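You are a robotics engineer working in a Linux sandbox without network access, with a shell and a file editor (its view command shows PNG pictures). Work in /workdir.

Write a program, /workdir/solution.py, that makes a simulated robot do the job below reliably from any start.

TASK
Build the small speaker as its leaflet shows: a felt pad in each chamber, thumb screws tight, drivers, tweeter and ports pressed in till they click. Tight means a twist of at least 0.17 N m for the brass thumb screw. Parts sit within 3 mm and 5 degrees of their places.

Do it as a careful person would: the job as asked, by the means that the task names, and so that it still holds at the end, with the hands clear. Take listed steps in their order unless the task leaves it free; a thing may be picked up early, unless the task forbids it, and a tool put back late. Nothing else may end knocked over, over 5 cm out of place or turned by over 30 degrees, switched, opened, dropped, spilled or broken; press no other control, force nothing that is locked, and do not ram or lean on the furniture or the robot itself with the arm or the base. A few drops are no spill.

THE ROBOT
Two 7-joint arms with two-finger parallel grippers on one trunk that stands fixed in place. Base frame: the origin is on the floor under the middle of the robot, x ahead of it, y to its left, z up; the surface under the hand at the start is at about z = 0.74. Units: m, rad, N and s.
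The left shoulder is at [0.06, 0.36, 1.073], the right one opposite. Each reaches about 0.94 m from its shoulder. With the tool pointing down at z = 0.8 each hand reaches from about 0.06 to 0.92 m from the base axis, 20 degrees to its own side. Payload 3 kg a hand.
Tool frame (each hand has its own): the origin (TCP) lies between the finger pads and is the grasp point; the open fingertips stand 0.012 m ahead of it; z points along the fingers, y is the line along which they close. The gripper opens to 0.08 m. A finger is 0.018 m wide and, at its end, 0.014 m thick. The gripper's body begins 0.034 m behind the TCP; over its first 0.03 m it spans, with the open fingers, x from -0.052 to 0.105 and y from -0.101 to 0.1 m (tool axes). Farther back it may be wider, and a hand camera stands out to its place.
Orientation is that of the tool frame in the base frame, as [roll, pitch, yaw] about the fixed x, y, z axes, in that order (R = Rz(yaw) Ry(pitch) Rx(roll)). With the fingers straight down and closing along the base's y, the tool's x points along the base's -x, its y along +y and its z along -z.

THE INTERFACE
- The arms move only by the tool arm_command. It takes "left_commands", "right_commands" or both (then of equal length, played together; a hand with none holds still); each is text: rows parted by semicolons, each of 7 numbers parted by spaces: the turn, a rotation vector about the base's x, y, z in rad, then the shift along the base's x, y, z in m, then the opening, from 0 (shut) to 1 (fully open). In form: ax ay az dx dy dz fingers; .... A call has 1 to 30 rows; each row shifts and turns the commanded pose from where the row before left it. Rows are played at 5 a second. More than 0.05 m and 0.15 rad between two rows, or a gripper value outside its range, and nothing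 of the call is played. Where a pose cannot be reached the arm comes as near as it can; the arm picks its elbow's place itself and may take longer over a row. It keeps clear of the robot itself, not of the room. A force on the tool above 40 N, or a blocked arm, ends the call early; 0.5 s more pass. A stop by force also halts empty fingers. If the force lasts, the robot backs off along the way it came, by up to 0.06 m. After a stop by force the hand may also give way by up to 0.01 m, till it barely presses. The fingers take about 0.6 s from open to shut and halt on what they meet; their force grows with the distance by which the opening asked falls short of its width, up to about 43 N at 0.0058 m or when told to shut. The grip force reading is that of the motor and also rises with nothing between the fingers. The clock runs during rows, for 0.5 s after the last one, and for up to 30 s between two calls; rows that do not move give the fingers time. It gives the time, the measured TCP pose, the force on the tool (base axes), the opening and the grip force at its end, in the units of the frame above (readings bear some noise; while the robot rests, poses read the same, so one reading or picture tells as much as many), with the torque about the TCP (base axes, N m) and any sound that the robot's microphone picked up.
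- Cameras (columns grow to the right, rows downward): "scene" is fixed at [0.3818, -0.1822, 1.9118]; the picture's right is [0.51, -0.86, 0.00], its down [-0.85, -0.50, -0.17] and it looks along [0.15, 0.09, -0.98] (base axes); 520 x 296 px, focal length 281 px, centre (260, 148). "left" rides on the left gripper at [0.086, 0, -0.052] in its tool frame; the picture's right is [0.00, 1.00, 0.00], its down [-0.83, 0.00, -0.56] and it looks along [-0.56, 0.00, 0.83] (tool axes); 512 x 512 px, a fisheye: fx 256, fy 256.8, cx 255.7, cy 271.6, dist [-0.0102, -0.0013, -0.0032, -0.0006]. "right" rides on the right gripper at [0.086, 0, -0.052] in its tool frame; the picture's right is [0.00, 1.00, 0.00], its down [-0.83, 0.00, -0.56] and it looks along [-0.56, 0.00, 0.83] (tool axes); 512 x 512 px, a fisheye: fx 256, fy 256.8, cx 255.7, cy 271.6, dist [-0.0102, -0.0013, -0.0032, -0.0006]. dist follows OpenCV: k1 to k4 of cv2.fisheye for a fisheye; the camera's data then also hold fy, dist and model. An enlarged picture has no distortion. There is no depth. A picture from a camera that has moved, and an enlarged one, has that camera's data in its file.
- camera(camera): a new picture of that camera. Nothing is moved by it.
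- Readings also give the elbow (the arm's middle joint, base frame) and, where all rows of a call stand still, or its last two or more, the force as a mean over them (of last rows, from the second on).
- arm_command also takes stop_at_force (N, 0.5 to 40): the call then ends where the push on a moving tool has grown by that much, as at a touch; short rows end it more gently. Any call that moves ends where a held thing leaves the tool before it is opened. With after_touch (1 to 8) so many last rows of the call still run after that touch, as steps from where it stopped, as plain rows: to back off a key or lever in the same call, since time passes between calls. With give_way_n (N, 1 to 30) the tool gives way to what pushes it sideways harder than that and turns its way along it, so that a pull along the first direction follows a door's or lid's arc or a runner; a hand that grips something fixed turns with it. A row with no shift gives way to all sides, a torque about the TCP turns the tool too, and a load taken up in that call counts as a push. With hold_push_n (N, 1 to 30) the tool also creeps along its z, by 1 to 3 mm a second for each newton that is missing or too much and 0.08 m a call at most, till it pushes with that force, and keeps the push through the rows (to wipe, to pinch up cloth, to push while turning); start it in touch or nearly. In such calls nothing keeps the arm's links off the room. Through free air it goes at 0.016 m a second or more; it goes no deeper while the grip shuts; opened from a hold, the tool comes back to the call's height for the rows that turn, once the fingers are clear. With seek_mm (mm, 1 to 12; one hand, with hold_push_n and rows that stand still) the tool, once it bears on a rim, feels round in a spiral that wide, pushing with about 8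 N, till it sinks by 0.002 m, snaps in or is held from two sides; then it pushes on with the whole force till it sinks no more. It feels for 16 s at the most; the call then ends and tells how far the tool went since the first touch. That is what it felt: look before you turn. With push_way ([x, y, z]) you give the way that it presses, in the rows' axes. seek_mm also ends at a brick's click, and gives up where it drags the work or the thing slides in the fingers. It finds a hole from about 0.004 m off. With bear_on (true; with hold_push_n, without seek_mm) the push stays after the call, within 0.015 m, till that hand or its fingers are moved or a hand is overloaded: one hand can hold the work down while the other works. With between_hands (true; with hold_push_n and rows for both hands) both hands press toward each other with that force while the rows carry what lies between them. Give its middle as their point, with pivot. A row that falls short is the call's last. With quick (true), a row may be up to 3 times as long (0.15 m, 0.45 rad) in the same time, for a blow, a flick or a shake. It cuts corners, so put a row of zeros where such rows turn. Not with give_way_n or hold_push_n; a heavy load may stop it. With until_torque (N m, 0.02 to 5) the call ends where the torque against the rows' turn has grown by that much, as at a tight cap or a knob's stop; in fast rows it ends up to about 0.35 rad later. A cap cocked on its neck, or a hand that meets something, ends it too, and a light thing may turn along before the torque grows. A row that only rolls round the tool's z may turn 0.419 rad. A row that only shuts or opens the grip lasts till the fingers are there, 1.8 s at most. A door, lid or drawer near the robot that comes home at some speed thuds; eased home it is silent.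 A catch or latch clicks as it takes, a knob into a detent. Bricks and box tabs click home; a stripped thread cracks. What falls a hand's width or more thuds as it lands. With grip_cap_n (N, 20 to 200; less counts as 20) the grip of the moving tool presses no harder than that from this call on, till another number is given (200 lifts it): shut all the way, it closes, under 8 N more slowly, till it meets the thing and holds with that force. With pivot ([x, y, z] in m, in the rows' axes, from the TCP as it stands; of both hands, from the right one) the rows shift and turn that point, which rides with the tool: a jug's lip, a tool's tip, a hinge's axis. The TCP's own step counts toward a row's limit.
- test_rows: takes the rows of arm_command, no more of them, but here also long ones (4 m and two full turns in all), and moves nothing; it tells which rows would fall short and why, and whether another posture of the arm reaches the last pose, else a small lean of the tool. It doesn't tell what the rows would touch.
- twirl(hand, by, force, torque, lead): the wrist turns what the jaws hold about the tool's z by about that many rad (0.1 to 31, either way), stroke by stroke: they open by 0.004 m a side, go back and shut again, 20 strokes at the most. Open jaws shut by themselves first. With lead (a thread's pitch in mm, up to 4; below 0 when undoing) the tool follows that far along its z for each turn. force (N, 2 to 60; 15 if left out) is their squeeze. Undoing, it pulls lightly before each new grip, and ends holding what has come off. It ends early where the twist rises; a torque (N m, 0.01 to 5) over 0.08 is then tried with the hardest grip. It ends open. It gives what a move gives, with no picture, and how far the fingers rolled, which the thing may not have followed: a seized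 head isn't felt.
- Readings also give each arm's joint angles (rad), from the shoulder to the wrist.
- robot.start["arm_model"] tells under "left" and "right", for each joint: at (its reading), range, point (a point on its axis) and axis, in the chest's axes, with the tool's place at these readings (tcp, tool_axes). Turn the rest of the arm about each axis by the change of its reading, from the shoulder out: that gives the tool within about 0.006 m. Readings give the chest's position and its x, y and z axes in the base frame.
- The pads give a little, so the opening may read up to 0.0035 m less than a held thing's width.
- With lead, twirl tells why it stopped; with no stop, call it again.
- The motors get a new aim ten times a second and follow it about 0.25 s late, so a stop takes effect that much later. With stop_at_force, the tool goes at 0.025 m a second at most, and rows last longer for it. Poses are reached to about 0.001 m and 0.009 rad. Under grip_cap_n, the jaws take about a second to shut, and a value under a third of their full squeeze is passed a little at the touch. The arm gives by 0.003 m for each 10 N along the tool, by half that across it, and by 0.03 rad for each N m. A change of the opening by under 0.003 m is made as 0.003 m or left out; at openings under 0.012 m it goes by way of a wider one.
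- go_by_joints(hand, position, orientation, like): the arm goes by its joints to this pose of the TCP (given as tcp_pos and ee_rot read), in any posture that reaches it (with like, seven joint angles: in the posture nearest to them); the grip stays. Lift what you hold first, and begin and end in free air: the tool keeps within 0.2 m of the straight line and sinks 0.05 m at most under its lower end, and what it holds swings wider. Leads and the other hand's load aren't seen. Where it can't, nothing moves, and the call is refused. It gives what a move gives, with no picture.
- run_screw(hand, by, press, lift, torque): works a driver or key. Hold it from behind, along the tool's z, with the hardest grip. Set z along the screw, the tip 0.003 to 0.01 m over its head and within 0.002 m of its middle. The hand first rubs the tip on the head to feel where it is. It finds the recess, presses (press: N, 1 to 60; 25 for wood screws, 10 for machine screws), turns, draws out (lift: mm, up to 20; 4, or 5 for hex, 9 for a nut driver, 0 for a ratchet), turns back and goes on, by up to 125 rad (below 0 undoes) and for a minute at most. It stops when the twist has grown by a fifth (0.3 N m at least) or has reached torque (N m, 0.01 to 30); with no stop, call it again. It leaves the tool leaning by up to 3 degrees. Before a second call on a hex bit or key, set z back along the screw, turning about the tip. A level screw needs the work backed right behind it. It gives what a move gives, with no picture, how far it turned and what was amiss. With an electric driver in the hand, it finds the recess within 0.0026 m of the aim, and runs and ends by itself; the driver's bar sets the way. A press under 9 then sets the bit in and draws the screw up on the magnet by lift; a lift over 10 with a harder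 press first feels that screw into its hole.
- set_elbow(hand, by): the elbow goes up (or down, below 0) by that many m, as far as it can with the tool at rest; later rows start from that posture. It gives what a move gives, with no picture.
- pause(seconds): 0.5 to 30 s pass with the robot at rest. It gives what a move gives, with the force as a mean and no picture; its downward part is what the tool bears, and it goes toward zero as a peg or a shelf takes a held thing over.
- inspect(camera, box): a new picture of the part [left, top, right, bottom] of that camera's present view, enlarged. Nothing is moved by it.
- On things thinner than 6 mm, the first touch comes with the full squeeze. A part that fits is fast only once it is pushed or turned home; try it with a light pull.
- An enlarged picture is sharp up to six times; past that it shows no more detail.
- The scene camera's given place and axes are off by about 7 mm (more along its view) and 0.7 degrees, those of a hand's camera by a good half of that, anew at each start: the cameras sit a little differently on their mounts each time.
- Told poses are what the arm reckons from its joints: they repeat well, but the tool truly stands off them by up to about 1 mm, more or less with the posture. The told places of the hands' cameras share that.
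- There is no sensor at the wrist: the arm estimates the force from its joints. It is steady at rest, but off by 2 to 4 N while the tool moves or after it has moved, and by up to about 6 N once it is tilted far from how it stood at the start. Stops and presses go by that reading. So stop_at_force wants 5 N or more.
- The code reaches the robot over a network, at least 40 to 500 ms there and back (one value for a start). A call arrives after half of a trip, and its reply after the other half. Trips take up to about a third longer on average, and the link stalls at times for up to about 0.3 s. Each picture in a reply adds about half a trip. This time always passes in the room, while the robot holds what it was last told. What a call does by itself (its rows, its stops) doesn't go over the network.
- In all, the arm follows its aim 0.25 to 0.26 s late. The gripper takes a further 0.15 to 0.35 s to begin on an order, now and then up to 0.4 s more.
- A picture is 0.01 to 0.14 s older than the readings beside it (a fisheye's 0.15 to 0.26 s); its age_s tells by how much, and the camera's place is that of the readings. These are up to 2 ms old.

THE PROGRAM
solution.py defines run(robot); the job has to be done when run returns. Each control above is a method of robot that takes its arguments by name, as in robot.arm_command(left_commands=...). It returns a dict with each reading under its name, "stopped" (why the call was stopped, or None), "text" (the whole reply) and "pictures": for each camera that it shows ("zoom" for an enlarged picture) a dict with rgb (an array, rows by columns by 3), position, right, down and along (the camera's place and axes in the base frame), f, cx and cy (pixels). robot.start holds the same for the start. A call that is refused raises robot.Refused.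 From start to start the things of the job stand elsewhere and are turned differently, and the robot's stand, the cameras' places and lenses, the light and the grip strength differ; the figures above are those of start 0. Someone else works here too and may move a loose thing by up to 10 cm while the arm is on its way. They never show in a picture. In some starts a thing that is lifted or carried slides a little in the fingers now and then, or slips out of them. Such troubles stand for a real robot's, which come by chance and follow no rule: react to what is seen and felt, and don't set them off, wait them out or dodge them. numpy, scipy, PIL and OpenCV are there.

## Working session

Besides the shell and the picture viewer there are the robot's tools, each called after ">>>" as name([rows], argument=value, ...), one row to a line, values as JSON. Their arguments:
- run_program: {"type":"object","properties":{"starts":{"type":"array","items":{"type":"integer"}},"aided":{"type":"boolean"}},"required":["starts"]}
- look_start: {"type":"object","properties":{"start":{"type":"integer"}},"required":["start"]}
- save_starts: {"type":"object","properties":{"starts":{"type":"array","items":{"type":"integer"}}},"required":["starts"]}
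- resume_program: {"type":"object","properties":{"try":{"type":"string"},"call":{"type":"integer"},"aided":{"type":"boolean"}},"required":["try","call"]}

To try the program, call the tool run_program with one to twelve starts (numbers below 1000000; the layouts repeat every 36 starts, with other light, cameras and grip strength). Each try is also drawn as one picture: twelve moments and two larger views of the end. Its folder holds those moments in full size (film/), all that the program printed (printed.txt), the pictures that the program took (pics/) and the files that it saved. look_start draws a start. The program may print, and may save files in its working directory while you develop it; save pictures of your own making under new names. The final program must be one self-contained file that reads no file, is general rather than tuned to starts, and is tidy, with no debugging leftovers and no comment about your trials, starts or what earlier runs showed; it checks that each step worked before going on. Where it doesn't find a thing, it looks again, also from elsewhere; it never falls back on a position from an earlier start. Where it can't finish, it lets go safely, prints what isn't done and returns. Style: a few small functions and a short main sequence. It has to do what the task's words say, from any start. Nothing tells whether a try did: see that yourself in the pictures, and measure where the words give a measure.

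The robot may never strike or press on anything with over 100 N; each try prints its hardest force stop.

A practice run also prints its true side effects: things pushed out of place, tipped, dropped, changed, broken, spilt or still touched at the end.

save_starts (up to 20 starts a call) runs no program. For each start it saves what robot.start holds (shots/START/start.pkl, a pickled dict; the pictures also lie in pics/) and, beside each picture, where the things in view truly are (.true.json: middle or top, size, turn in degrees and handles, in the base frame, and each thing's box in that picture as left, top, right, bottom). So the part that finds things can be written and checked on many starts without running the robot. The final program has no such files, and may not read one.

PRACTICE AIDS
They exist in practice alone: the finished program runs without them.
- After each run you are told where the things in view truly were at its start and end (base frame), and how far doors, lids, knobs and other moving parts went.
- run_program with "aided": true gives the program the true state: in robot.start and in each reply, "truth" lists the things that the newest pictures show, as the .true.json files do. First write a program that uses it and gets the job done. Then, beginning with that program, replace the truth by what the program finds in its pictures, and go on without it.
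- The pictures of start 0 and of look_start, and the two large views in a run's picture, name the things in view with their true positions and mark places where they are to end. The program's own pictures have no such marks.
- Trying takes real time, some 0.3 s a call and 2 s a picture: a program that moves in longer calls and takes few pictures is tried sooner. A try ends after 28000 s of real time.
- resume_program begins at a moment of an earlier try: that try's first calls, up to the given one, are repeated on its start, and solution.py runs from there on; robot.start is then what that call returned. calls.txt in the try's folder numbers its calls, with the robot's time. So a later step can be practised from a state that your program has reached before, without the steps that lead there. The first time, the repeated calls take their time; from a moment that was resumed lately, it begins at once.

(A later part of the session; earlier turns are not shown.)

```bash
cd /workdir && cat src/c_fit.py src/d_kinds.py
```

```text
# ---------------------------------------------------------------- flat things, by their edges
# An edge model has one row for each point: its place, the way the edge runs, the way to its bright
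# side (zero if either side may be), and the normal of a face that must be in sight for it to show.

RED = np.eye(12)[8]  # added to a row, it asks for a red surface there instead of an edge


def line(a, b, bright=(0, 0, 0), face=UP, step=0.004):
    run = np.subtract(b, a)
    n = max(2, int(np.linalg.norm(run) / step))
    return np.c_[a + np.outer((np.arange(n) + 0.5) / n, run), np.tile(np.r_[unit(run), bright, face], (n, 1))]


def ring(x, y, z, radius, bright=1):
    """bright is 1 for a bright outside and -1 for a bright inside."""
    out = circle(0, 1, 12 + 4 * int(radius / 0.004))
    return np.c_[out * radius + [x, y, z], np.cross(UP, out), bright * out, np.tile(UP, (len(out), 1))]


def oblong(hx, hy, z, bright, cut=0.003, wall=0):
    """wall is -1 for the edge of a wall that faces inward."""
    sides = []
    for out, h, half in ((X, hx, Y * (hy - cut)), (Y, hy, X * (hx - cut))):
        for way in (out, -out):
            middle = way * h + UP * z
            sides.append(line(middle - half, middle + half, way * bright, way * wall if wall else UP))
    return np.vstack(sides)


def turned(edges, T):
    return np.c_[at(T, edges[:, :3]), (edges[:, 3:].reshape(-1, 3) @ T[:3, :3].T).reshape(-1, 9)]


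def edge_hits(view, edges, reach, shade):
    """Looks for each edge within reach: which are in sight, which are found, where, their normals, and how many face the view."""
    points, run, bright, face = np.split(edges, 4, axis=1)
    uv = view.project(points)
    normal = unit(view.project(points + 1e-3 * run) - uv)[:, ::-1] * [-1, 1]
    across = np.cross(run, unit(view.eye - points))
    across = np.where(bright.any(1)[:, None], bright, unit(across))
    scale = (normal * (view.project(points + 1e-3 * across) - uv)).sum(1) * 1e3
    normal *= np.sign(scale)[:, None]
    steps = np.linspace(-1, 1, 25)
    s = steps * np.maximum(reach * np.abs(scale), 1.5)[:, None]
    P, d = uv[:, None] + s[..., None] * normal[:, None], 0.7 * normal[:, None]
    rise = lookup(view.shade[shade], P + d) - lookup(view.shade[shade], P - d)
    rise = np.where(bright.any(1)[:, None], rise, np.abs(rise))
    i, k = np.arange(len(uv)), np.argmax(rise * (1 - 0.3 * steps ** 2), 1)
    weight = np.clip(rise - 0.7 * rise[i, k, None], 0, None) * (np.abs(s - s[i, k, None]) < 2)
    offset = (weight * s).sum(1) / np.maximum(weight.sum(1), 1e-9)
    facing = (face * unit(view.eye - points)).sum(1) > 0.12
    seen = facing & (lookup(view.clear, uv[None])[0] > 0.99)
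    return seen, seen & (rise[i, k] > 5) & (k > 0) & (k < 24), uv + offset[:, None] * normal, normal, facing.sum()


def fit_edges(views, edges, place, spread, reach, shade='light'):
    """Fits the numbers x of the pose place(x), each likely within its spread of 0.

    Returns x and the share of the edges in sight that were found where the fit puts them."""
    x, spread = np.zeros(len(spread)), np.array(spread)
    if not views:
        return x, 0
    for reach in np.geomspace(reach, 0.0015, 4):
        placed = turned(edges, place(x))
        hits = [edge_hits(v, placed, reach, shade) for v in views]

        def misses(x):
            points = at(place(x), edges[:, :3])
            return np.concatenate([((v.project(points[ok]) - uv[ok]) * n[ok]).sum(1) for v, (_, ok, uv, n, _) in zip(views, hits)])

        soft = max(0.4, reach * 300)
        x = least_squares(lambda x: np.r_[soft * np.arctan(misses(x) / soft), 0.3 * x / spread], x, x_scale=spread, max_nfev=12).x
    return x, (np.abs(misses(x)) < 1).sum() / max(sum(hit[0].sum() for hit in hits), 0.6 * hits[0][4], 20)


def sweep(views, edges, plane, half, yaws, shade, step=0.002):
    """The poses on a level plane where the edges match the views best."""
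    r = int(np.hypot(*edges[:, :2].T).max() / step) + 1
    points = grid(plane, np.add(half, r * step), step)
    evidence, total = np.zeros(points.shape), 1e-6
    for view in views:
        image, (signs, clear) = view.sample(view.shade[shade], points), view.signs(points)
        slope = np.dstack([cv2.Sobel(image, -1, 1, 0), cv2.Sobel(image, -1, 0, 1)])
        weight = (cv2.erode(clear, np.ones((3, 3))) * view.worth(points))[..., None]
        evidence += weight * np.dstack([slope / (np.linalg.norm(slope, axis=2)[..., None] + 60), signs['red'] + 1])
        total = total + weight
    evidence, points = cv2.GaussianBlur((evidence / total).astype(np.float32), (0, 0), 1), points[r:-r, r:-r]
    best, best_yaw = np.zeros(points.shape[:2], np.float32), 0
    for yaw in yaws:
        placed, stencil = turned(edges, level(0, 0, 0, yaw)), np.zeros((2 * r + 1, 2 * r + 1, 3), np.float32)
        np.add.at(stencil, tuple((placed[:, 1::-1] / step + r).round().astype(int).T), placed[:, 6:9])
        score = cv2.matchTemplate(evidence, stencil, cv2.TM_CCORR)
        best, best_yaw = np.maximum(score, best), np.where(score > best, yaw, best_yaw)
    return [frame(points[i], plane[:3, :3] @ rot(UP * best_yaw[i])) for i in peaks(best, 5, 5)]


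# ---------------------------------------------------------------- round things, by their outlines

class Patch:
    """What one view shows round a point, as a small picture without distortion. The ground hides what is below it."""
    HALF = 80

    def __init__(self, view, point, half, ground=0):
        T, self.ground = along(point, point - view.eye), [-9, -9, ground]
        self.signs, _ = view.signs(grid(T, half, half / self.HALF))
        self.eye, self.axes, self.focal = view.eye, T[:3, :3], dist(point, view.eye) * self.HALF / half

    def paint(self, pieces, T):
        """A mask for each stuff of the pieces, which are listed from tail to head."""
        eye = at(inv(T), self.eye)
        labels, stuffs = np.zeros((2 * self.HALF + 1,) * 2, np.uint8), [None]
        for stuff, points in sorted(pieces, key=lambda piece: -abs(piece[1][:, 2].mean() - eye[2])):
            c = (np.maximum(at(T, points), self.ground) - self.eye) @ self.axes
            hull = cv2.convexHull((16 * (c[:, :2] / c[:, 2:] * self.focal + self.HALF)).astype(np.int32))
            stuffs += [stuff] * (stuff not in stuffs)
            cv2.fillConvexPoly(labels, hull, stuffs.index(stuff), shift=4)
        return {stuff: labels == k for k, stuff in enumerate(stuffs) if stuff in self.signs}, labels

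    def score(self, pieces, T):
        return sum(self.signs[stuff][mask].sum() for stuff, mask in self.paint(pieces, T)[0].items())

    def tally(self, pieces, T):
        """Pixels that agree with the pose less those that do not (in a band round it, too), those in sight, and all."""
        masks, labels = self.paint(pieces, T)
        band = (cv2.dilate(labels, np.ones((15, 15))) > 0) & (labels == 0)
        signs = np.concatenate([self.signs[stuff][mask] for stuff, mask in masks.items()])
        spill = np.max([self.signs[stuff][band] for stuff in masks], 0).clip(0)
        return signs.sum() - spill.sum(), np.count_nonzero(signs), len(signs)


def climb(score, steps):
    """Pattern search for the numbers with the best score; the steps are halved after each round."""
    x = np.zeros(len(steps))
    best = score(x)
    for size in 0.5 ** np.arange(4):
        moves = [sign * size * step for step in np.diag(steps) if step.any() for sign in (1, -1)]
        for _ in range(12):
            start = x
            for move in moves:
                if (tried := score(x + move)) > best:
                    x, best = x + move, tried
            if x is start:
                break
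    return x


# ---------------------------------------------------------------- kinds of things
# A thing's frame lies in its top, with z up as it sits in the speaker.

# How freely a fit may shift and turn a thing that lies flat, that lies anyhow, and that is in the fingers.
FLAT, FREE, HELD = np.array([[1, 1, 0.05, 0.02, 0.02, 1], [1, 1, 1, 1, 1, 1], [1, 0.3, 1, 0.1, 1, 0.01]])

# G is the tool's pose in the part's frame and jaws the opening before the grip.
# With a final grip the part can be put in its seat.
Grip = namedtuple('Grip', 'G width jaws final')


def pinches(T, width, depth, yaws, leans, final=False, play=0.02):
    """Grips on the origin of T, which lies this deep ahead of the TCP."""
    return [Grip(T @ backed(tool(0, yaw, np.radians(lean)), depth), width, min(width + play, 0.08), final and lean > -25)
            for lean in leans for yaw in yaws]


class Round:
    """A turned part. Its profile lists (stuff, z, radius, z, radius) for each piece; at tilts it can rest."""

    def __init__(self, name, profile, tilts, head, stem=None, good=0.45):
        self.name, self.tilts, self.good, self.turns = name, np.radians(tilts), good, compass(24)
        self.pieces = [(stuff, np.r_[circle(a, ra), circle(b, rb)]) for stuff, a, ra, b, rb in profile]
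        self.points = np.vstack([points for _, points in self.pieces])
        self.length = -self.points[:, 2].min()
        self.middle = -UP * self.length / 2
        self.size = np.linalg.norm(self.points - self.middle, axis=1).max()
        self.grips = pinches(frame(UP * head[0]), head[1], 0.006, self.turns, range(-50, 41, 10), True)
        if stem:
            self.grips += pinches(frame(UP * stem[0]), stem[1], 0.004, self.turns, range(150, 301, 15))

    def fit(self, views, T, free, about=None, ground=0):
        """The best pose near T, and how well it agrees with the views."""
        middle = at(T, self.middle)
        about = frame(middle) if about is None else about
        patches = [Patch(v, middle, self.size * 1.2 + 0.008, ground) for v in views]
        steps = free * (free > 0.25) * np.repeat([0.003, 0.003 / self.size], 3)
        moved = nudged(T, climb(lambda x: sum(p.score(self.pieces, nudged(T, x, about)) for p in patches), steps), about)
        agree, seen, area = np.array([(0, 0, 2)] + [p.tally(self.pieces, moved) for p in patches]).T
        return frame(moved[:3, 3], rot(swing(T[:3, 2], moved[:3, 2])) @ T[:3, :3]), agree.sum() / max(seen.sum(), 0.6 * area.max())

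    def guesses(self, views, plane, half):
        """Likely poses on a level plane, or sunk into a hole in it."""
        points = grid(shifted(plane, UP * self.length * 0.4), half, 0.003)
        likeness, total = 0, 1e-6
        for view in views:
            signs, clear = view.signs(points, blur=15)
            like = np.max([signs.get(stuff, -clear) for stuff, _ in self.pieces], 0).clip(0)
            likeness, total = likeness + like * view.worth(points) ** 2, total + clear * view.worth(points) ** 2
        near, far = (cv2.GaussianBlur(likeness / total, (0, 0), k * self.size / 0.003) for k in (0.4, 1.2))
        for i in peaks(near - far - 0.04, 16, 5):
            spot = np.r_[points[i][:2], plane[2, 3]]
            for tilt in self.tilts:
                for yaw in compass(8 if np.sin(tilt) > 0.2 else 1):
                    T = level(0, 0, 0, yaw) @ frame(turn=Y * tilt) @ frame(-self.middle)
                    yield shifted(T, spot - UP * at(T, self.points)[:, 2].min())
            if spot[2] > TABLE + 0.02:
                yield frame(spot + UP * 0.014)


class Plate:
    """A thing with straight edges, in a box from low to high. Its faces list the ways that it may lie:
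    the turn from upright, the height of its top face over the ground, and that face's edges."""

    def __init__(self, name, low, high, edges, faces=None, grips=(), good=0.55, shade='light'):
        self.name, self.edges, self.grips, self.good, self.shade = name, edges, list(grips), good, shade
        self.low, self.high, self.points, self.turns = low, high, block(low, high), compass(2)
        self.middle, self.size, self.length = np.add(low, high) / 2, dist(low, high) / 2, -low[2]
        self.faces = faces or [(frame(), self.length, edges)]

    def fit(self, views, T, free, about=None, ground=0):
        about = frame(at(T, self.middle)) if about is None else about
        spread = free * np.repeat([0.008, 0.008 / self.size], 3)
        x, share = fit_edges(views, self.edges, lambda x: nudged(T, x, about), spread, 0.005, self.shade)
        return nudged(T, x, about), share

    def guesses(self, views, plane, half):
        for lying, height, edges in self.faces:
            yaws = np.arange(0, PI, 0.003 / self.size)
            for T in sweep(views, edges, shifted(plane, UP * height), half, yaws, self.shade):
                yield T @ lying


def brace_edges():
    corners = np.array([[0.0455, 0.038], [0.0515, 0.032]])
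    half = np.r_[corners, corners[::-1] * [1, -1]]
    outline = np.insert(np.r_[half, -half], 1, 0, axis=1) - UP * 0.038
    edges = [turned(ring(0, 0, 0.0045, 0.02, 0), frame(-UP * 0.038, X * side * PI / 2)) for side in (1, -1)]
    for a, b in zip(outline, np.roll(outline, -1, 0)):
        out = unit(np.cross(b - a, Y))
        edges += [line(a + side * 0.0045, b + side * 0.0045, face=unit(0.5 * side + out), step=0.006) for side in (Y, -Y)]
        edges += [line(end - Y * 0.003, end + Y * 0.003, face=out, step=0.0014) for end in (a, b)]
    return np.vstack(edges)


def brace_grips():
    """Across its top edge, or from either face through the window."""
    grips = pinches(frame(-UP * 0.006), 0.009, 0, compass(2), range(-20, 31, 10), True)
    for x, side in product((0.036, -0.036), (1, -1)):
        grips += pinches(frame((x, 0, -0.038), X * side * PI / 2), 0.0315, 0.009, (PI / 2, -PI / 2), (0, 15), play=0.014)
    return grips


SCREW_SEATS = [(x * 0.131, y * 0.041) for x, y in ((1, 1), (1, -1), (-1, -1), (-1, 1))]
HOLES = [(0, 0.0215), (0.074, 0.029), (-0.074, 0.029), (0.1275, 0.016), (-0.1275, 0.016)]  # place, gasket radius

CABINET = Plate('cabinet', (-0.16, -0.07, -0.1), (0.16, 0.07, 0), np.vstack(
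    [ring(x, y, -0.012, 0.0028) for x, y in SCREW_SEATS]
    + [oblong(0.1426, 0.0527, -0.012, 1, cut=0.026), oblong(0.1531, 0.0632, 0, 1, wall=-1),
       oblong(0.1531, 0.0632, -0.012, -1, wall=-1)]), good=0.72,
    faces=[(frame(), 0.1, np.vstack([oblong(0.15, 0.06, 0, 0) + RED, oblong(0.145, 0.055, 0, 0) + RED, oblong(0.162, 0.072, 0, 0) - RED]
                                    + [ring(x, y, 0, 0.005, 0) - RED / 2 for x, y in SCREW_SEATS]))])
BAFFLE = Plate('baffle', (-0.152, -0.062, -0.012), (0.152, 0.062, 0), np.vstack(
    [ring(x, y, 0, 0.003) for x, y in SCREW_SEATS] + [ring(x, 0, 0, r) for x, r in HOLES]
    + [oblong(0.152, 0.062, 0, -1)]), grips=[
    grip for x in (0.0329, -0.0329)
    for grip in pinches(frame((x, 0, -0.005)), 0.034, 0.006, (PI / 2, -PI / 2), range(-20, 31, 10), True, 0.012)])
BRACE = Plate('brace', (-0.0515, -0.0045, -0.076), (0.0515, 0.0045, 0), brace_edges(), grips=brace_grips(), good=0.45, faces=[
    (frame(), 0.085, oblong(0.0455, 0.0045, 0, -1, cut=0)),
    (frame((0, -0.038, -0.0045), X * PI / 2), 0.009, np.r_[oblong(0.0515, 0.038, 0, -1), ring(0, 0, 0, 0.02)])])
HOLDER = Plate('holder', (-0.085, -0.0425, -0.025), (0.085, 0.0425, 0), oblong(0.085, 0.0425, 0, -1), good=0.75)
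LEAFLET = Plate('leaflet', (-0.21, 0, 0), (0.21, 0.002, 0.002), np.vstack(
    [line(-X * 0.21, X * 0.21, Y, step=0.008)] + [line(s * 0.21, s * 0.21 + [0, -0.05, 0.1], s) for s in (X, -X)]),
    good=0.45, shade='warmth')

FELT = Round('felt pad', [('grey', 0, 0.027, 0, 0.027), ('black', 0, 0.027, -0.02, 0.027)],
             (0, 90), head=(-0.01, 0.054), good=0.65)
SCREW = Round('thumb screw', [('brass', 0, 0.011, -0.01, 0.011), ('brass', -0.01, 0.006, -0.014, 0.006),
                              ('brass', -0.014, 0.0025, -0.032, 0.0025)],
              (90, 69, 180), head=(-0.005, 0.022), stem=(-0.027, 0.005))
DRIVER = Round('driver', [('brass', 0.001, 0.019, 0.001, 0.019), ('black', 0, 0.03, -0.01, 0.03),
                          ('black', -0.01, 0.025, -0.029, 0.02), ('black', -0.029, 0.022, -0.043, 0.022)],
               (0, 76, 180), head=(-0.005, 0.06), stem=(-0.036, 0.044))
TWEETER = Round('tweeter', [('black', 0.002, 0.009, 0.001, 0.011), ('grey', 0, 0.023, 0, 0.023),
                            ('mirror', 0, 0.023, -0.01, 0.023), ('mirror', -0.01, 0.0175, -0.024, 0.014)],
                (0, 66, 173), head=(-0.005, 0.046), stem=(-0.024, 0.033), good=0.6)
PORT = Round('port', [('black', 0, 0.017, -0.008, 0.017), ('black', -0.008, 0.0125, -0.051, 0.0115)],
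             (83, 0, 180), head=(-0.004, 0.034), stem=(-0.033, 0.024), good=0.6)


def distinct(kind, found):
    """Of (merit, pose) pairs that lie at one place only the best; best first."""
    kept = []
    for merit, T in sorted(found, key=lambda pair: -pair[0]):
        if all(dist(at(T, kind.middle), at(other, kind.middle)) > max(0.02, kind.size / 2) for _, other in kept):
            kept.append((merit, T))
    return kept


def find(kind, views, plane, half):
    """All that looks like this kind on a level plane, as (merit, pose), best first."""
    return distinct(kind, [kind.fit(best_views(views, at(T, kind.middle)), T, FLAT, ground=plane[2, 3])[::-1]
                           for T in kind.guesses(views, plane, half)])
```

```bash
cd /workdir && cat src/e_arm.py src/f_bench.py
```

```text
# ---------------------------------------------------------------- the arms

STILL = [np.zeros(6)] * 2


@lru_cache(None)
def hand(jaws):
    """Points on a hand with its jaws this far open, one cloud for each convex piece, fingers first."""
    finger = (((-0.009, 0, -0.006), (0.009, 0.014, 0.012)), ((-0.011, 0.005, -0.02), (0.011, 0.02, -0.006)),
              ((-0.012, 0.012, -0.034), (0.012, 0.026, -0.02)))
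    return [(block(low, high, 0.005) + Y * jaws / 2) * [1, side, 1] for low, high in finger for side in (1, -1)] + [
        block((-0.022, -0.102, -0.05), (0.022, 0.102, -0.034)), block((-0.034, -0.102, -0.1), (0.034, 0.102, -0.05), 0.012),
        block((-0.054, -0.018, -0.1), (-0.03, 0.018, -0.046)), block((0.02, -0.018, -0.1), (0.075, 0.018, -0.06)),
        block((0.073, -0.018, -0.09), (0.11, 0.018, -0.038)),
        np.vstack([circle(z, 0.085, 48) for z in np.linspace(-0.1, -0.25, 8)])]


class Chain:
    """The joints of one arm."""
    REST = np.array([0, 0.2, 0, 1.9, 0, 1.0, -0.8])
    PULL = np.array([0.05, 0.05, 0.4, 0.05, 0.15, 0.05, 0.01])

    def __init__(self, start, side):
        model = start['arm_model'][side]
        chest = frame(start['chest position'], np.array(start['chest axes']).T)
        self.zero = np.array(model['at'])
        self.points, self.axes = at(chest, model['point']), unit(np.array(model['axis']) @ chest[:3, :3].T)
        self.tcp = chest @ frame(model['tcp'], np.array(model['tool_axes']).T)
        self.low, self.high = (np.array(model['range']) + [0.12, -0.12]).T
        self.low[3], self.low[6], self.high[6] = 0.65, self.low[6] + 0.28, self.high[6] - 0.28

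    def forward(self, q):
        T, points, axes = np.eye(4), [], []
        for point, axis, turn in zip(self.points, self.axes, q - self.zero):
            points.append(at(T, point))
            axes.append(T[:3, :3] @ axis)
            R = rot(axis * turn)
            T = T @ frame(point - R @ point, R)
        return T @ self.tcp, np.array(points), np.array(axes)

    def stretch(self, goal):
        """The distance from the shoulder to the wrist."""
        return dist(at(goal, -UP * 0.207), self.points[0])

    def step(self, q, goal, tidy=False):
        """One step of the joints towards the goal, and by how much they missed it.

        It is the least step, as the arm takes it; a tidy one also draws the elbow up and inward."""
        T, points, axes = self.forward(q)
        miss = np.r_[goal[:3, 3] - T[:3, 3], 0.3 * rotvec(goal[:3, :3] @ T[:3, :3].T)]
        J = np.r_[np.cross(axes, T[:3, 3] - points).T, 0.3 * axes.T]
        back = J.T @ np.linalg.inv(J @ J.T + 1e-4 * np.eye(6))
        outward = points[3, 1] - np.clip(points[3, 1], -0.3, 0.3)
        wish = self.PULL * (self.REST - q) - 12 * outward * np.cross(axes, points[3] - points)[:, 1] * (np.arange(7) < 3)
        dq = back @ miss + tidy * (np.eye(7) - back @ J) @ wish
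        return q + dq / max(1, np.abs(dq).max() / 0.4), np.linalg.norm(miss)

    def track(self, q, goal):
        """The posture into which the arm drifts on a straight way to a near goal."""
        for _ in range(4):
            q, _ = self.step(q, goal)
        return q

    def posture(self, goal):
        """The usual posture for a tool pose, and whether that is within easy reach."""
        q = self.REST.copy()
        q[0] = heading(goal[:3, 3] - self.points[0]) * self.axes[0, 2]
        T, _, axes = self.forward(q)
        q[6] += rotvec(goal[:3, :3] @ T[:3, :3].T @ rot(swing(goal[:3, 2], T[:3, 2]))) @ axes[6]
        for k in range(30):
            q, miss = self.step(q, goal, tidy=k < 24)
            q[6] = self.REST[6] + wrap(q[6] - self.REST[6])
            q[:6] = np.clip(q, self.low, self.high)[:6]
        return q, miss < 5e-4 and self.low[6] < q[6] < self.high[6]

    def limbs(self, q):
        """Middles of balls of 0.06 m radius that make up the elbow and the forearm."""
        _, points, axes = self.forward(q)
        elbow, wrist = points[3], points[5]
        return np.array([elbow + 0.06 * axes[3], elbow - 0.06 * axes[3], wrist, wrist + 0.07 * axes[5],
                         (elbow + 2 * wrist) / 3 + 0.06 * axes[5]])

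    def turning(self, q, start, goal):
        """The tool's orientation at each share of the way, rolling the way that the wrist can."""
        way = [self.forward(step)[0][:3, :3] for step in np.linspace(q, self.posture(goal)[0], 12)]
        rolled = sum(rotvec(a.T @ b)[2] for a, b in zip(way, way[1:]))
        lean = swing(start[:3, 2], goal[:3, 2])
        roll = rolled + wrap(rotvec((rot(lean) @ start[:3, :3]).T @ goal[:3, :3])[2] - rolled)
        return lambda share: rot(share * lean) @ start[:3, :3] @ rot(UP * share * roll), abs(roll) + np.linalg.norm(lean)


class Arm:
    """One arm. load is the kind of part that it holds, and held that part's pose in the tool's frame."""

    def __init__(self, robot, side):
        self.robot, self.side, self.chain, self.camera = robot, side, Chain(robot.start, side), Camera()
        self.home = tool((0.32, 0.4 if side == 'left' else -0.4, 1.3), PI)
        self.jaws, self.width, self.loose = 0.08, 0, 0.08  # openings: as asked, on the load, and to let it go
        self.load, self.held, self.let_go_at = None, None, None
        self.note(robot.start)
        self.lens = View(robot.start['pictures'][side], self.camera)
        self.perch = inv(self.T) @ self.lens.told

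    def note(self, reply, aim=None):
        """Takes in a reply. aim is the pose that was asked for; it counts if the tool got there."""
        p, euler, self.q, self.opening = (np.array(reply[f'{self.side}_{name}'])
                                          for name in ('tcp_pos', 'ee_rot', 'joint angles', 'opening'))
        self.p, self.T = p, frame(p, Rotation.from_euler('xyz', euler).as_matrix())
        self.stopped, self.text = reply['stopped'], reply['text']
        self.off = np.inf if aim is None or self.stopped else max(dist(aim[:3, 3], p), 0.07 * dist(aim[:3, :3], self.T[:3, :3]))
        self.aim = aim if self.off < 0.003 else self.T

    def call(self, control, aim=None, **arguments):
        try:
            self.note(getattr(self.robot, control)(**arguments), aim)
        except self.robot.Refused as why:
            raise Mishap(f'the {self.side} arm refused: {why}')
        if self.load and self.opening < max(self.width - 0.008, self.jaws + 0.002):
            raise Mishap(f'the {self.drop().name} slipped out')

    def drop(self):
        """Notes that the load is no longer held, and where it was."""
        kind, self.load, self.let_go_at = self.load, None, self.T @ self.held
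        return kind

    def play(self, steps, aim=None, **options):
        rows = ';'.join(' '.join(f'{v:.6f}' for v in (*step, self.jaws / 0.08)) for step in steps)
        self.call('arm_command', aim, **{self.side + '_commands': rows}, **options)

    def follow(self, poses, pace=0.035, **options):
        """Moves the tool straight from pose to pose."""
        rows = []
        for a, b in zip([self.aim] + poses, poses):
            step = np.r_[rotvec(b[:3, :3] @ a[:3, :3].T), b[:3, 3] - a[:3, 3]]
            n = int(max(np.linalg.norm(step[3:]) / pace, np.linalg.norm(step[:3]) / 0.14)) + 1
            rows += [(step / n, frame(a[:3, 3] + step[3:] * k / n, rot(step[:3] * k / n) @ a[:3, :3])) for k in range(1, n + 1)]
        for k in range(0, len(rows), 29):
            steps, aims = zip(*rows[k:k + 29])
            self.play([*steps, np.zeros(6)], aims[-1], **options)
            if self.off > 0.02:
                break

    def move(self, *poses):
        """A move through free air, which has to arrive."""
        self.follow(list(poses))
        if 0.003 <= self.off < 0.02:
            self.follow([poses[-1]])
        if self.off > 0.006:
            raise Mishap(f'the {self.side} arm fell short')

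    def feel(self, goal, force=8):
        """A slow move that ends at a touch."""
        self.follow([goal], pace=0.005, stop_at_force=force)

    def set_jaws(self, width):
        self.jaws = width
        self.play(STILL, self.aim)

    def grasp(self, kind, T, grip):
        """Shuts the jaws on the part at T, on felt only part of the way. A grip of width 0 takes any width."""
        self.set_jaws(0.6 * grip.width if kind is FELT else 0)
        least = self.jaws + 0.002 if kind is FELT else max(grip.width - 0.005, 0.0015)
        if not least < self.opening < (grip.width or 0.07) + 0.003:
            self.let_go_at = T
            raise Mishap(f'the grip on the {kind.name} failed')
        self.load, self.held, self.width = kind, inv(self.T) @ T, float(self.opening)
        self.loose = min((grip.width or grip.jaws) + 0.01, 0.08)

    def release(self, more=0.0):
        self.drop()
        self.set_jaws(min(self.loose + more, 0.08))

    def go_by_joints(self, goal):
        """Takes the usual posture at the goal, in steps so small that the tool hardly strays."""
        usual, easy = self.chain.posture(goal)
        for left in range(int(np.abs(usual - self.q).max() / 0.6) + 1, 0, -1) if easy else ():
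            self.call('go_by_joints', goal, hand=self.side, like=(self.q + (usual - self.q) / left).tolist(),
                      position=goal[:3, 3].tolist(), orientation=Rotation.from_matrix(goal[:3, :3]).as_euler('xyz').tolist())

    def shape(self):
        """Points on the hand and its load, in the tool's frame."""
        jaws = self.width if self.load else max(self.jaws, float(self.opening))
        return np.vstack(hand(round(jaws, 3)) + ([at(self.held, self.load.points)] if self.load else []))

    def picture(self, control, name, **arguments):
        """A new view, with the hand blotted out."""
        time.sleep(0.3)
        view = View(getattr(self.robot, control)(camera=self.side, **arguments)['pictures'][name], self.camera)
        if name == self.side:
            view.clear[415:] = 0
        return view.without(*(at(self.T, piece) for piece in hand(round(float(self.opening), 3))[:6]))

    def look(self):
        """A new view, with the load blotted out too."""
        load = tiles(self.T @ self.held, self.load.points.min(0), self.load.points.max(0)) if self.load else []
        return self.picture('camera', self.side).without(*load)

    def zoom(self, kind, T):
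        """A view of the part at T, enlarged if it is a small one."""
        if isinstance(kind, Plate):
            return self.picture('camera', self.side)
        self.lens.told = self.T @ self.perch
        self.lens.settle()
        uv = self.lens.project(at(T, kind.middle) + (kind.size * 1.3 + 0.01) * np.r_[np.eye(3), -np.eye(3)])
        middle, half = uv.mean(0), max(np.ptp(uv, axis=0).max() / 2, 42)
        return self.picture('inspect', 'zoom', box=np.clip(np.r_[middle - half, middle + half], 0, 512).astype(int).tolist())

    def check_load(self, least=0.3):
        """Sees how the part now sits in the fingers, and tells whether it was made out."""
        kind, T = self.load, self.T @ self.held
        if kind is FELT:
            return True
        view = self.zoom(kind, T)
        slides = [0 * HELD] + [way * size * np.eye(6)[k] for k, size in ((0, 0.006), (2, 0.006), (4, 0.2)) for way in (1, -1)]
        fits = [kind.fit([view], nudged(T, slide, self.T), HELD, about=self.T) for slide in slides]
        T, merit = max(fits, key=lambda fit: fit[1] + 0.06 * (fit is fits[0]))
        if merit > least:
            self.held = inv(self.T) @ T
        return merit > least


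# ---------------------------------------------------------------- the bench

CELL = 0.002
MAP = grid(level(0.65, 0, TABLE), (0.55, 0.74), CELL)


def cells(points):
    return np.clip(((points[..., :2] - MAP[0, 0, :2]) / CELL).round(), 0, np.array(MAP.shape[1::-1]) - 1).astype(np.int32)


def under(relief, points):
    return relief[tuple(np.moveaxis(cells(points), -1, 0)[::-1])]


def lift(relief, points):
    """By how much the points would have to rise to clear the relief."""
    return (under(relief, points) - points[..., 2]).max(-1)


def widened(relief, margin):
    return cv2.dilate(relief, np.ones((2 * round(margin / CELL) + 1,) * 2))


def easel(T):
    """The boxes that enclose a leaflet which leans back from its foot at T."""
    depths = np.r_[0:0.06:0.01, 0.06:0.13:0.02, 0.2]
    return [box for a, b in zip(depths, depths[1:]) for box in tiles(T, (-0.212, -b, 0), (0.212, -a, min(2.05 * b, 0.28)))]


class Bench:
    """What is known about the table and the things on it."""

    def __init__(self, arms):
        self.arms, self.views = arms, []
        self.cabinet, self.closed = None, False  # closed tells that the baffle is on
        self.low, self.high = np.array([0.25, -0.55]), np.array([1.0, 0.5])  # the part of the table in use
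        self.clutter = np.zeros(MAP.shape[:2], bool)
        self.blocks = []  # (top frame, half size) of low blocks that things may lie on
        self.tall = []  # boxes round the leaflets
        self.leads = {}  # for each kind, poses where loose parts were seen
        self.fitted = []  # (kind, seat)
        self.in_vain = []  # (name, place) where a hand did not get the part that seemed to lie there

    def other(self, arm):
        return self.arms[arm is self.arms[0]]

    def bodies(self):
        """All known things as convex clouds; small loose parts count as clutter."""
        bodies = list(self.tall)
        for T, (x, y) in self.blocks:
            bodies += tiles(T, (-x, -y, TABLE - T[2, 3]), (x, y, 0))
        for kind in (BRACE, BAFFLE):
            for T in self.leads.get(kind, []):
                bodies += tiles(T, kind.low, kind.high)
        return bodies + self.speaker()

    def speaker(self):
        if self.cabinet is None:
            return []
        bodies = tiles(self.cabinet, CABINET.low, (0.16, 0.07, 0 if self.closed else FLOOR - RIM))
        for side in (1, -1):
            bodies += tiles(self.cabinet, (-0.16, 0.0613 * side - 0.0087, -0.1), (0.16, 0.0613 * side + 0.0087, 0))
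            bodies += tiles(self.cabinet, (0.1513 * side - 0.0087, -0.07, -0.1), (0.1513 * side + 0.0087, 0.07, 0))
        return bodies + self.parts()

    def parts(self):
        """The fitted parts that are in sight."""
        return [at(self.cabinet @ seat, kind.points).clip([-9, -9, RIM if self.closed else FLOOR], 9)
                for kind, seat in self.fitted if (seat[2, 3] > 0) == self.closed and kind is not BAFFLE]

    def relief(self, margin):
        """The height of all that stands on the table, widened by the margin."""
        relief = np.full(self.clutter.shape, TABLE, np.float32)
        for body in sorted(self.bodies(), key=lambda body: body[:, 2].max()):
            cv2.fillConvexPoly(relief, cv2.convexHull(cells(body)), body[:, 2].max())
        relief[self.clutter & (relief < TABLE + 0.001)] = TABLE + 0.04
        relief[MAP[..., 1] < self.low[1]] = 2
        return widened(relief, margin)

    def masked(self, views, ground=TABLE, height=0.0):
        """The views without the leaflets, the fitted parts and all else that stands higher than this over the ground."""
        bodies = [body.clip([-9, -9, ground], 9) for body in self.bodies() if body[:, 2].max() > ground + height + 0.004]
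        return [view.without(*bodies, *self.tall, *self.parts()) for view in views]

    def see_clutter(self, views):
        """Marks what does not look like bare table in any view that shows it."""
        seen, bare = np.zeros((2,) + self.clutter.shape, bool)
        for view in self.masked(views):
            signs, clear = view.signs(MAP + UP * 0.008, blur=30)
            shown = (clear > 0) & (unit(view.eye - MAP)[..., 2] > 0.6)
            seen, bare = seen | shown, bare | shown & (np.max(list(signs.values()), 0) < 0)
        odd = cv2.morphologyEx((seen & ~bare).astype(np.uint8), cv2.MORPH_OPEN, np.ones((3, 3)))
        self.clutter = np.where(seen, odd > 0, self.clutter)

    def see_edges(self):
        """Finds the table's near edge, and its right edge, where a wall stands."""
        x, y = MAP[0, :, 0], MAP[:, 0, 1]
        off_x = self.clutter[(y > -0.45) & (y < 0.4)].mean(0) > 0.6
        off_y = self.clutter[:, (x > 0.4) & (x < 0.85)].mean(1) > 0.6
        self.low = np.array([x[off_x & (x < 0.4)].max(initial=0.2), y[off_y & (y < -0.45)].max(initial=-0.66)])

    def grounds(self, spot, reach):
        """The level places within reach of the spot that a part may lie on, as (frame, half size)."""
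        low, high = np.maximum(spot[:2] - reach, self.low + 0.01), np.minimum(spot[:2] + reach, self.high)
        tops = self.blocks + [(T, BAFFLE.high[:2]) for T in self.leads.get(BAFFLE, [])]
        if self.cabinet is not None:
            tops += [(shifted(self.cabinet, UP * z), CABINET.high[:2]) for z in ((0,) if self.closed else (0, -0.015))]
        table = [(level(*(low + high) / 2, TABLE), (high - low) / 2)] if (high - low > 0.02).all() else []
        return table + [(T, half) for T, half in tops if (np.abs(at(inv(T), spot)[:2]) < np.add(half, reach)).all()]

    def search(self, kind, views, spot, reach):
        """The loose parts of this kind near the spot, as (merit, pose), best first."""
        found = []
        for plane, half in self.grounds(spot, reach):
            ground = plane[2, 3]
            shown = self.masked(views, ground, 0.4 * kind.length)
            for merit, T in find(kind, shown, plane, half)[:6]:
                askew, better = kind.fit(best_views(shown, at(T, kind.middle)), T, FREE, ground=ground)
                found.append((better - 0.12, askew) if better > merit + 0.12 else (merit, T))
        return distinct(kind, [(merit - self.doubt(kind, at(T, kind.middle), spot), T) for merit, T in found])

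    def doubt(self, kind, point, expected):
        """How much speaks against a loose part lying at the point."""
        in_vain = sum(name == kind.name and dist(point, place) < 0.015 for name, place in self.in_vain)
        outside = (point[:2] < self.low + 0.008).any() or (point[:2] > self.high).any()
        return 0.12 * in_vain + 0.1 * (point[2] > RIM - 0.02) - 0.06 * (dist(point, expected) < 0.012) + outside

    def free_spots(self):
        """Places on the table with room for a hand all round, that both arms reach."""
        room = cv2.distanceTransform((self.relief(0) < TABLE + 0.001).astype(np.uint8), cv2.DIST_L2, 3) * CELL
        spots = grid(level(0.54, 0, TABLE), (0.12, 0.32), 0.02).reshape(-1, 3)
        merit = np.minimum(under(room, spots), 0.12) - lift(self.relief(0.1), spots[:, None]) - 0.1 * np.abs(spots[:, 1])
        return spots[np.argsort(-merit)]
```

```bash
cd /workdir && cat src/g_move.py src/h_look.py
```

```text
# ---------------------------------------------------------------- choosing poses and getting there

def options(bench, arm, poses, shapes, costs, slack=0.0, margin=0.003):
    """Yields (cost, index, pose) for the poses that the arm can take, cheapest first.

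    shapes gives the points that must stay clear for each pose; to that end it may be raised by up to slack."""
    tight, roomy, ranked = bench.relief(margin), bench.relief(margin + 0.01), []
    for i, (T, shape, cost) in enumerate(zip(poses, shapes, costs)):
        lean, stretch = angle(T[:3, 2], -UP), arm.chain.stretch(T)
        if lean < 1.1 and stretch < 0.81 and dist(at(T, -UP * 0.1), bench.other(arm).home[:3, 3]) > 0.42:
            points = at(T, shape)
            rise = max(lift(tight, points) + 0.0015, 0)
            cost += 2 * lean + 20 * max(stretch - 0.72, 0) + 0.5 * abs(T[1, 3] - arm.home[1, 3]) + 30 * rise
            cost += 0.6 * (lift(roomy, points) > rise + 0.002) + 0.15 * T[0, 0]
            ranked += [(cost, i, shifted(T, UP * rise))] if rise <= slack else []
    return (option for option in sorted(ranked, key=lambda option: option[:2]) if reaches(arm, option[2], tight))


def limbs_clear(arm, q, relief):
    """Whether the elbow and the forearm keep well clear in this posture."""
    return lift(relief, arm.chain.limbs(q)[:, None] + 0.085 * np.r_[np.eye(3), -np.eye(3)]).max() < 0


def reaches(arm, T, relief):
    q, easy = arm.chain.posture(T)
    return easy and limbs_clear(arm, q, relief)


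def cheapest(choices, what):
    """choices pairs each arm with its options. Returns the arm, the index and the pose of the best."""
    firsts = [(cost, arm, i, T) for arm, ranked in choices for cost, i, T in islice(ranked, 1)]
    if not firsts:
        raise Mishap(f'no hand gets to {what}')
    return min(firsts, key=lambda first: first[0])[1:]


def route(bench, arm, goal):
    """Corners of the way to the goal. It avoids tall things; with a load, also the speaker and the table's edge."""
    ends, tall = (arm.aim[:2, 3], goal[:2, 3]), bench.relief(0.12)
    if bench.cabinet is None or dist(*ends) < 0.05:
        return np.array(ends)
    ring = at(bench.cabinet, [(x, y, 0) for x in (-0.21, -0.1, 0, 0.1, 0.21) for y in (-0.12, 0, 0.12) if y or abs(x) > 0.2])
    small = arm.load is not None and arm.load is not BAFFLE

    def cost(corners):
        way = np.vstack([np.linspace(a, b, int(dist(a, b) / 0.01) + 2) for a, b in zip(corners, corners[1:])])
        inside = (np.abs(at(inv(bench.cabinet), np.insert(way, 2, 0, axis=1))[:, :2]) < (0.19, 0.1)).all(1)
        far = np.abs(np.linalg.norm(way - arm.chain.points[0, :2], axis=1) - 0.53) > 0.23
        return (1 + 20 * (far | (under(tall, way) > 0.92)) + 5 * small * (inside | (way[:, 0] < bench.low[0] + 0.09))).sum()

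    return min((np.array([ends[0], *via, ends[1]]) for n in range(3) for via in product(ring[:, :2], repeat=n)), key=cost)


def glide(bench, arm, poses):
    """Follows the poses. Before the arm drifts into a bad posture, it is put back into its usual one."""
    relief = bench.relief(0)
    while len(poses) > 2:
        sound = [abs(q[2]) < 1.2 and (arm.chain.low - 0.1 < q).all() and (q < arm.chain.high + 0.1).all() and limbs_clear(arm, q, relief)
                 for q in accumulate(poses, arm.chain.track, initial=arm.q)][1:]
        if all(sound):
            break
        n = min(max(sound.index(False), 1), len(poses) - 2)
        arm.move(*poses[:n])
        arm.go_by_joints(poses[n])
        poses = poses[n:]
    arm.move(*poses)


def travel(bench, arm, goal, alone=True):
    """Takes the hand to the goal over all that is in the way; a load is carried low."""
    if alone:
        park(bench, bench.other(arm))
    corners = route(bench, arm, goal)
    lengths = np.r_[0, np.cumsum(np.linalg.norm(np.diff(corners, axis=0), axis=1) + 1e-6)]
    orientation, turn = arm.chain.turning(arm.q, arm.aim, goal)
    shares = np.linspace(0, 1, int(max(lengths[-1] / 0.028, turn / 0.13)) + 2)
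    poses = [frame([*(np.interp(s * lengths[-1], lengths, c) for c in corners.T), 0], orientation(s)) for s in shares]
    relief, shape = np.clip(bench.relief(0.025), TABLE + (0.045 if arm.load else 0.11), 1.02), arm.shape()
    heights = np.array([lift(relief, at(T, shape)) + 0.015 for T in poses])
    heights = np.max([heights, np.r_[heights[1:], 0], np.r_[0, heights[:-1]]], 0)
    heights = np.maximum(heights, arm.aim[2, 3] + (goal[2, 3] - arm.aim[2, 3]) * (shares ** 4 if arm.load else shares))
    heights = np.minimum(np.maximum.accumulate(heights), np.maximum.accumulate(heights[::-1])[::-1])
    off_wall = [max(bench.low[1] + 0.015 - at(T, shape)[:, 1].min(), 0) for T in poses]
    poses = [shifted(T, (0, y, z)) for T, y, z in zip(poses, off_wall, heights)]
    glide(bench, arm, [poses[0], *poses, poses[-1], goal])


def park(bench, arm):
    """Takes the hand out of the other's way; by the joints, if the straight way fails."""
    if dist(arm.p, arm.home[:3, 3]) > 0.02:
        try:
            travel(bench, arm, arm.home, alone=False)
        except Mishap:
            arm.go_by_joints(arm.home)


# ---------------------------------------------------------------- finding things

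def look_from(bench, eye, yaw=PI, arms=None):
    """A view from as near the given place as a hand camera gets."""
    spots = grid(frame(eye), 0.16, 0.04).reshape(-1, 3)
    poses = [tool(p + UP * (up - 0.052), yaw) @ frame(-X * 0.086) for p in spots for up in (0, 0.05)]
    costs = [30 * dist(at(T, (0.086, 0, -0.052)), eye) for T in poses]
    arm, _, T = cheapest([(arm, options(bench, arm, poses, [arm.shape()] * len(poses), costs, margin=0.03))
                          for arm in arms or bench.arms], 'a place to look from')
    travel(bench, arm, T)
    return arm, arm.look()


def look_round(bench, spot):
    """Three views of the spot from different sides."""
    eye = np.r_[spot[:2], max(spot[2] + 0.2, 0.99)]
    arm, first = look_from(bench, eye - (0.1, 0, 0))
    return [first] + [look_from(bench, eye + (0.01, y, 0), arms=[arm])[1] for y in (0.07, -0.07)]


def survey(bench):
    """Views of the whole table; each survey takes them from other places."""
    shift = np.random.default_rng(len(bench.views)).uniform(-0.04, 0.04, 3) * bool(bench.views)
    views = []
    for arm, (a, b) in zip(bench.arms, ((0.36, 0.1), (-0.36, -0.1))):
        for x, y in ((0.34, a), (0.64, a), (0.64, b), (0.34, b)):
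            views.append(look_from(bench, shift + (x, y, 1.1), arms=[arm])[1])
        points = grid(level(0.55, 0, TABLE), (0.2, 0.42), 0.01)
        arm.camera.wood = np.median(np.vstack([v.sample(v.tint, points)[v.sample(v.clear, points) > 0.99] for v in views[-4:]]), 0)
    bench.views = bench.views[-8:] + views
    return views


def calibrate(bench, arm):
    """Finds the cabinet and, from three sides of it, how the camera sits on its mount."""
    middle, outward = bench.cabinet[:3, 3], heading(bench.cabinet[:3, 3] - arm.chain.points[0])
    views = [look_from(bench, at(tool(middle + UP * 0.13, outward + yaw), (0.07, 0, -0.052)), outward + yaw, [arm])[1]
             for yaw in (3.6, 1.8, 0.1)]
    guess = next(CABINET.guesses(views, level(*middle[:2], TABLE), 0.14), bench.cabinet)

    def place(x, sunk):
        arm.camera.mount = x[3:] + [0, 0, sunk, 0, 0, 0]
        for view in views:
            view.settle()
        return guess @ level(x[0], x[1], 0, x[2])

    spread = [0.02, 0.02, 0.05, 0.004, 0.004, 0.008, 0.004, 0.004, 0.004]
    x, share, sunk = max(((*fit_edges(views, CABINET.edges, lambda x: place(x, sunk), spread, 0.006), sunk)
                          for sunk in (-0.012, -0.006, 0, 0.006)), key=lambda fit: fit[1])
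    bench.cabinet = place(x, sunk)
    if share < CABINET.good:
        raise Mishap('the cabinet was not made out')


def best_found(kind, found, n=1):
    if len(found) < n or found[n - 1][0] < kind.good:
        raise Mishap(f'the {kind.name} was not found')
    return [T for _, T in found[:n]]


def learn_bench(bench):
    """Looks the table over and finds the big things on it."""
    bench.cabinet, bench.blocks, bench.tall, bench.leads = None, [], [], {}
    views, table, half = survey(bench), level(0.63, 0, TABLE), (0.38, 0.5)
    bench.cabinet = next(CABINET.guesses(views, table, half))
    for arm in bench.arms[::-1]:
        calibrate(bench, arm)
    for view in views:
        view.settle()
    for y in (0, 0.7):  # this kit's leaflet and its neighbour's
        leaflet, = best_found(LEAFLET, find(LEAFLET, bench.masked(views), level(0.86, y, TABLE), (0.12, 0.25)))
        bench.tall += easel(level(*leaflet[:2, 3], TABLE, heading(leaflet[:3, 0])))
    bench.high[1] = leaflet[1, 3] - 0.17
    baffle, = best_found(BAFFLE, find(BAFFLE, bench.masked(views), shifted(table, UP * 0.022), half))
    bench.leads[BAFFLE] = [baffle]
    bench.blocks.append((shifted(baffle, -UP * 0.012), (0.048, 0.055)))
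    a, b = best_found(BRACE, find(BRACE, bench.masked(views), table, half), 2)
    bench.leads[BRACE] = [a, b]
    bench.blocks.append((level(*(a[:2, 3] + b[:2, 3]) / 2, TABLE + 0.027, heading(a[:3, 0])), (0.065, 0.05)))
    bench.blocks += [(T, HOLDER.high[:2]) for merit, T in find(HOLDER, bench.masked(views), table, half)[:1] if merit > HOLDER.good]
    bench.see_clutter(views)
    bench.see_edges()


def locate(bench, kind):
    """The pose of a loose part of this kind: where one was last seen, or else anywhere on the table."""
    for doubt in (0, 0, 0.1, 0.2):
        if not bench.leads.get(kind):
            views = survey(bench) if kind in bench.leads else bench.views[-8:]
            found = bench.search(kind, views, np.array([0.6, 0, TABLE]), 0.7)
            bench.leads[kind] = [T for merit, T in found[:5] if merit > kind.good - doubt - 0.1]
        while bench.leads[kind]:
            spot = at(bench.leads[kind].pop(0), kind.middle)
            views = look_round(bench, spot)
            for merit, T in bench.search(kind, views, spot, 0.13):
                middle = at(T, kind.middle)
                if merit > kind.good - doubt and all(dist(middle, at(known, kind.middle)) > 0.015 for known in bench.leads[kind]):
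                    bench.see_clutter([view.without(at(T, 1.25 * (kind.points - kind.middle) + kind.middle)) for view in views])
                    bench.clutter[np.linalg.norm(MAP[..., :2] - middle[:2], axis=2) < min(kind.size, 0.04) + 0.006] = False
                    return T
    raise Missing(f'no loose {kind.name} was found')


def sight(bench, arm):
    """Finds the speaker afresh from where the hand is. If it cannot, it looks from higher up and returns False."""
    kind, old = BAFFLE if bench.closed else CABINET, level(*bench.cabinet[:2, 3], RIM, heading(bench.cabinet[:3, 0]))
    T, merit = kind.fit([arm.look().without(*bench.parts())], old, FLAT)
    if merit > 0.55:
        bench.cabinet = T
        return True
    views = [look_from(bench, old[:3, 3] + UP * 0.24, heading(arm.T[:3, 0]), [arm])[1]]
    guesses = [old, *CABINET.guesses(views, level(*old[:2, 3], TABLE), 0.14)]
    T, merit = max((kind.fit(views, guess, FLAT) for guess in guesses), key=lambda fit: fit[1])
    if merit > 0.55:
        bench.cabinet = T @ level(0, 0, 0, PI * (T[:3, 0] @ old[:3, 0] < 0))
    return False
```

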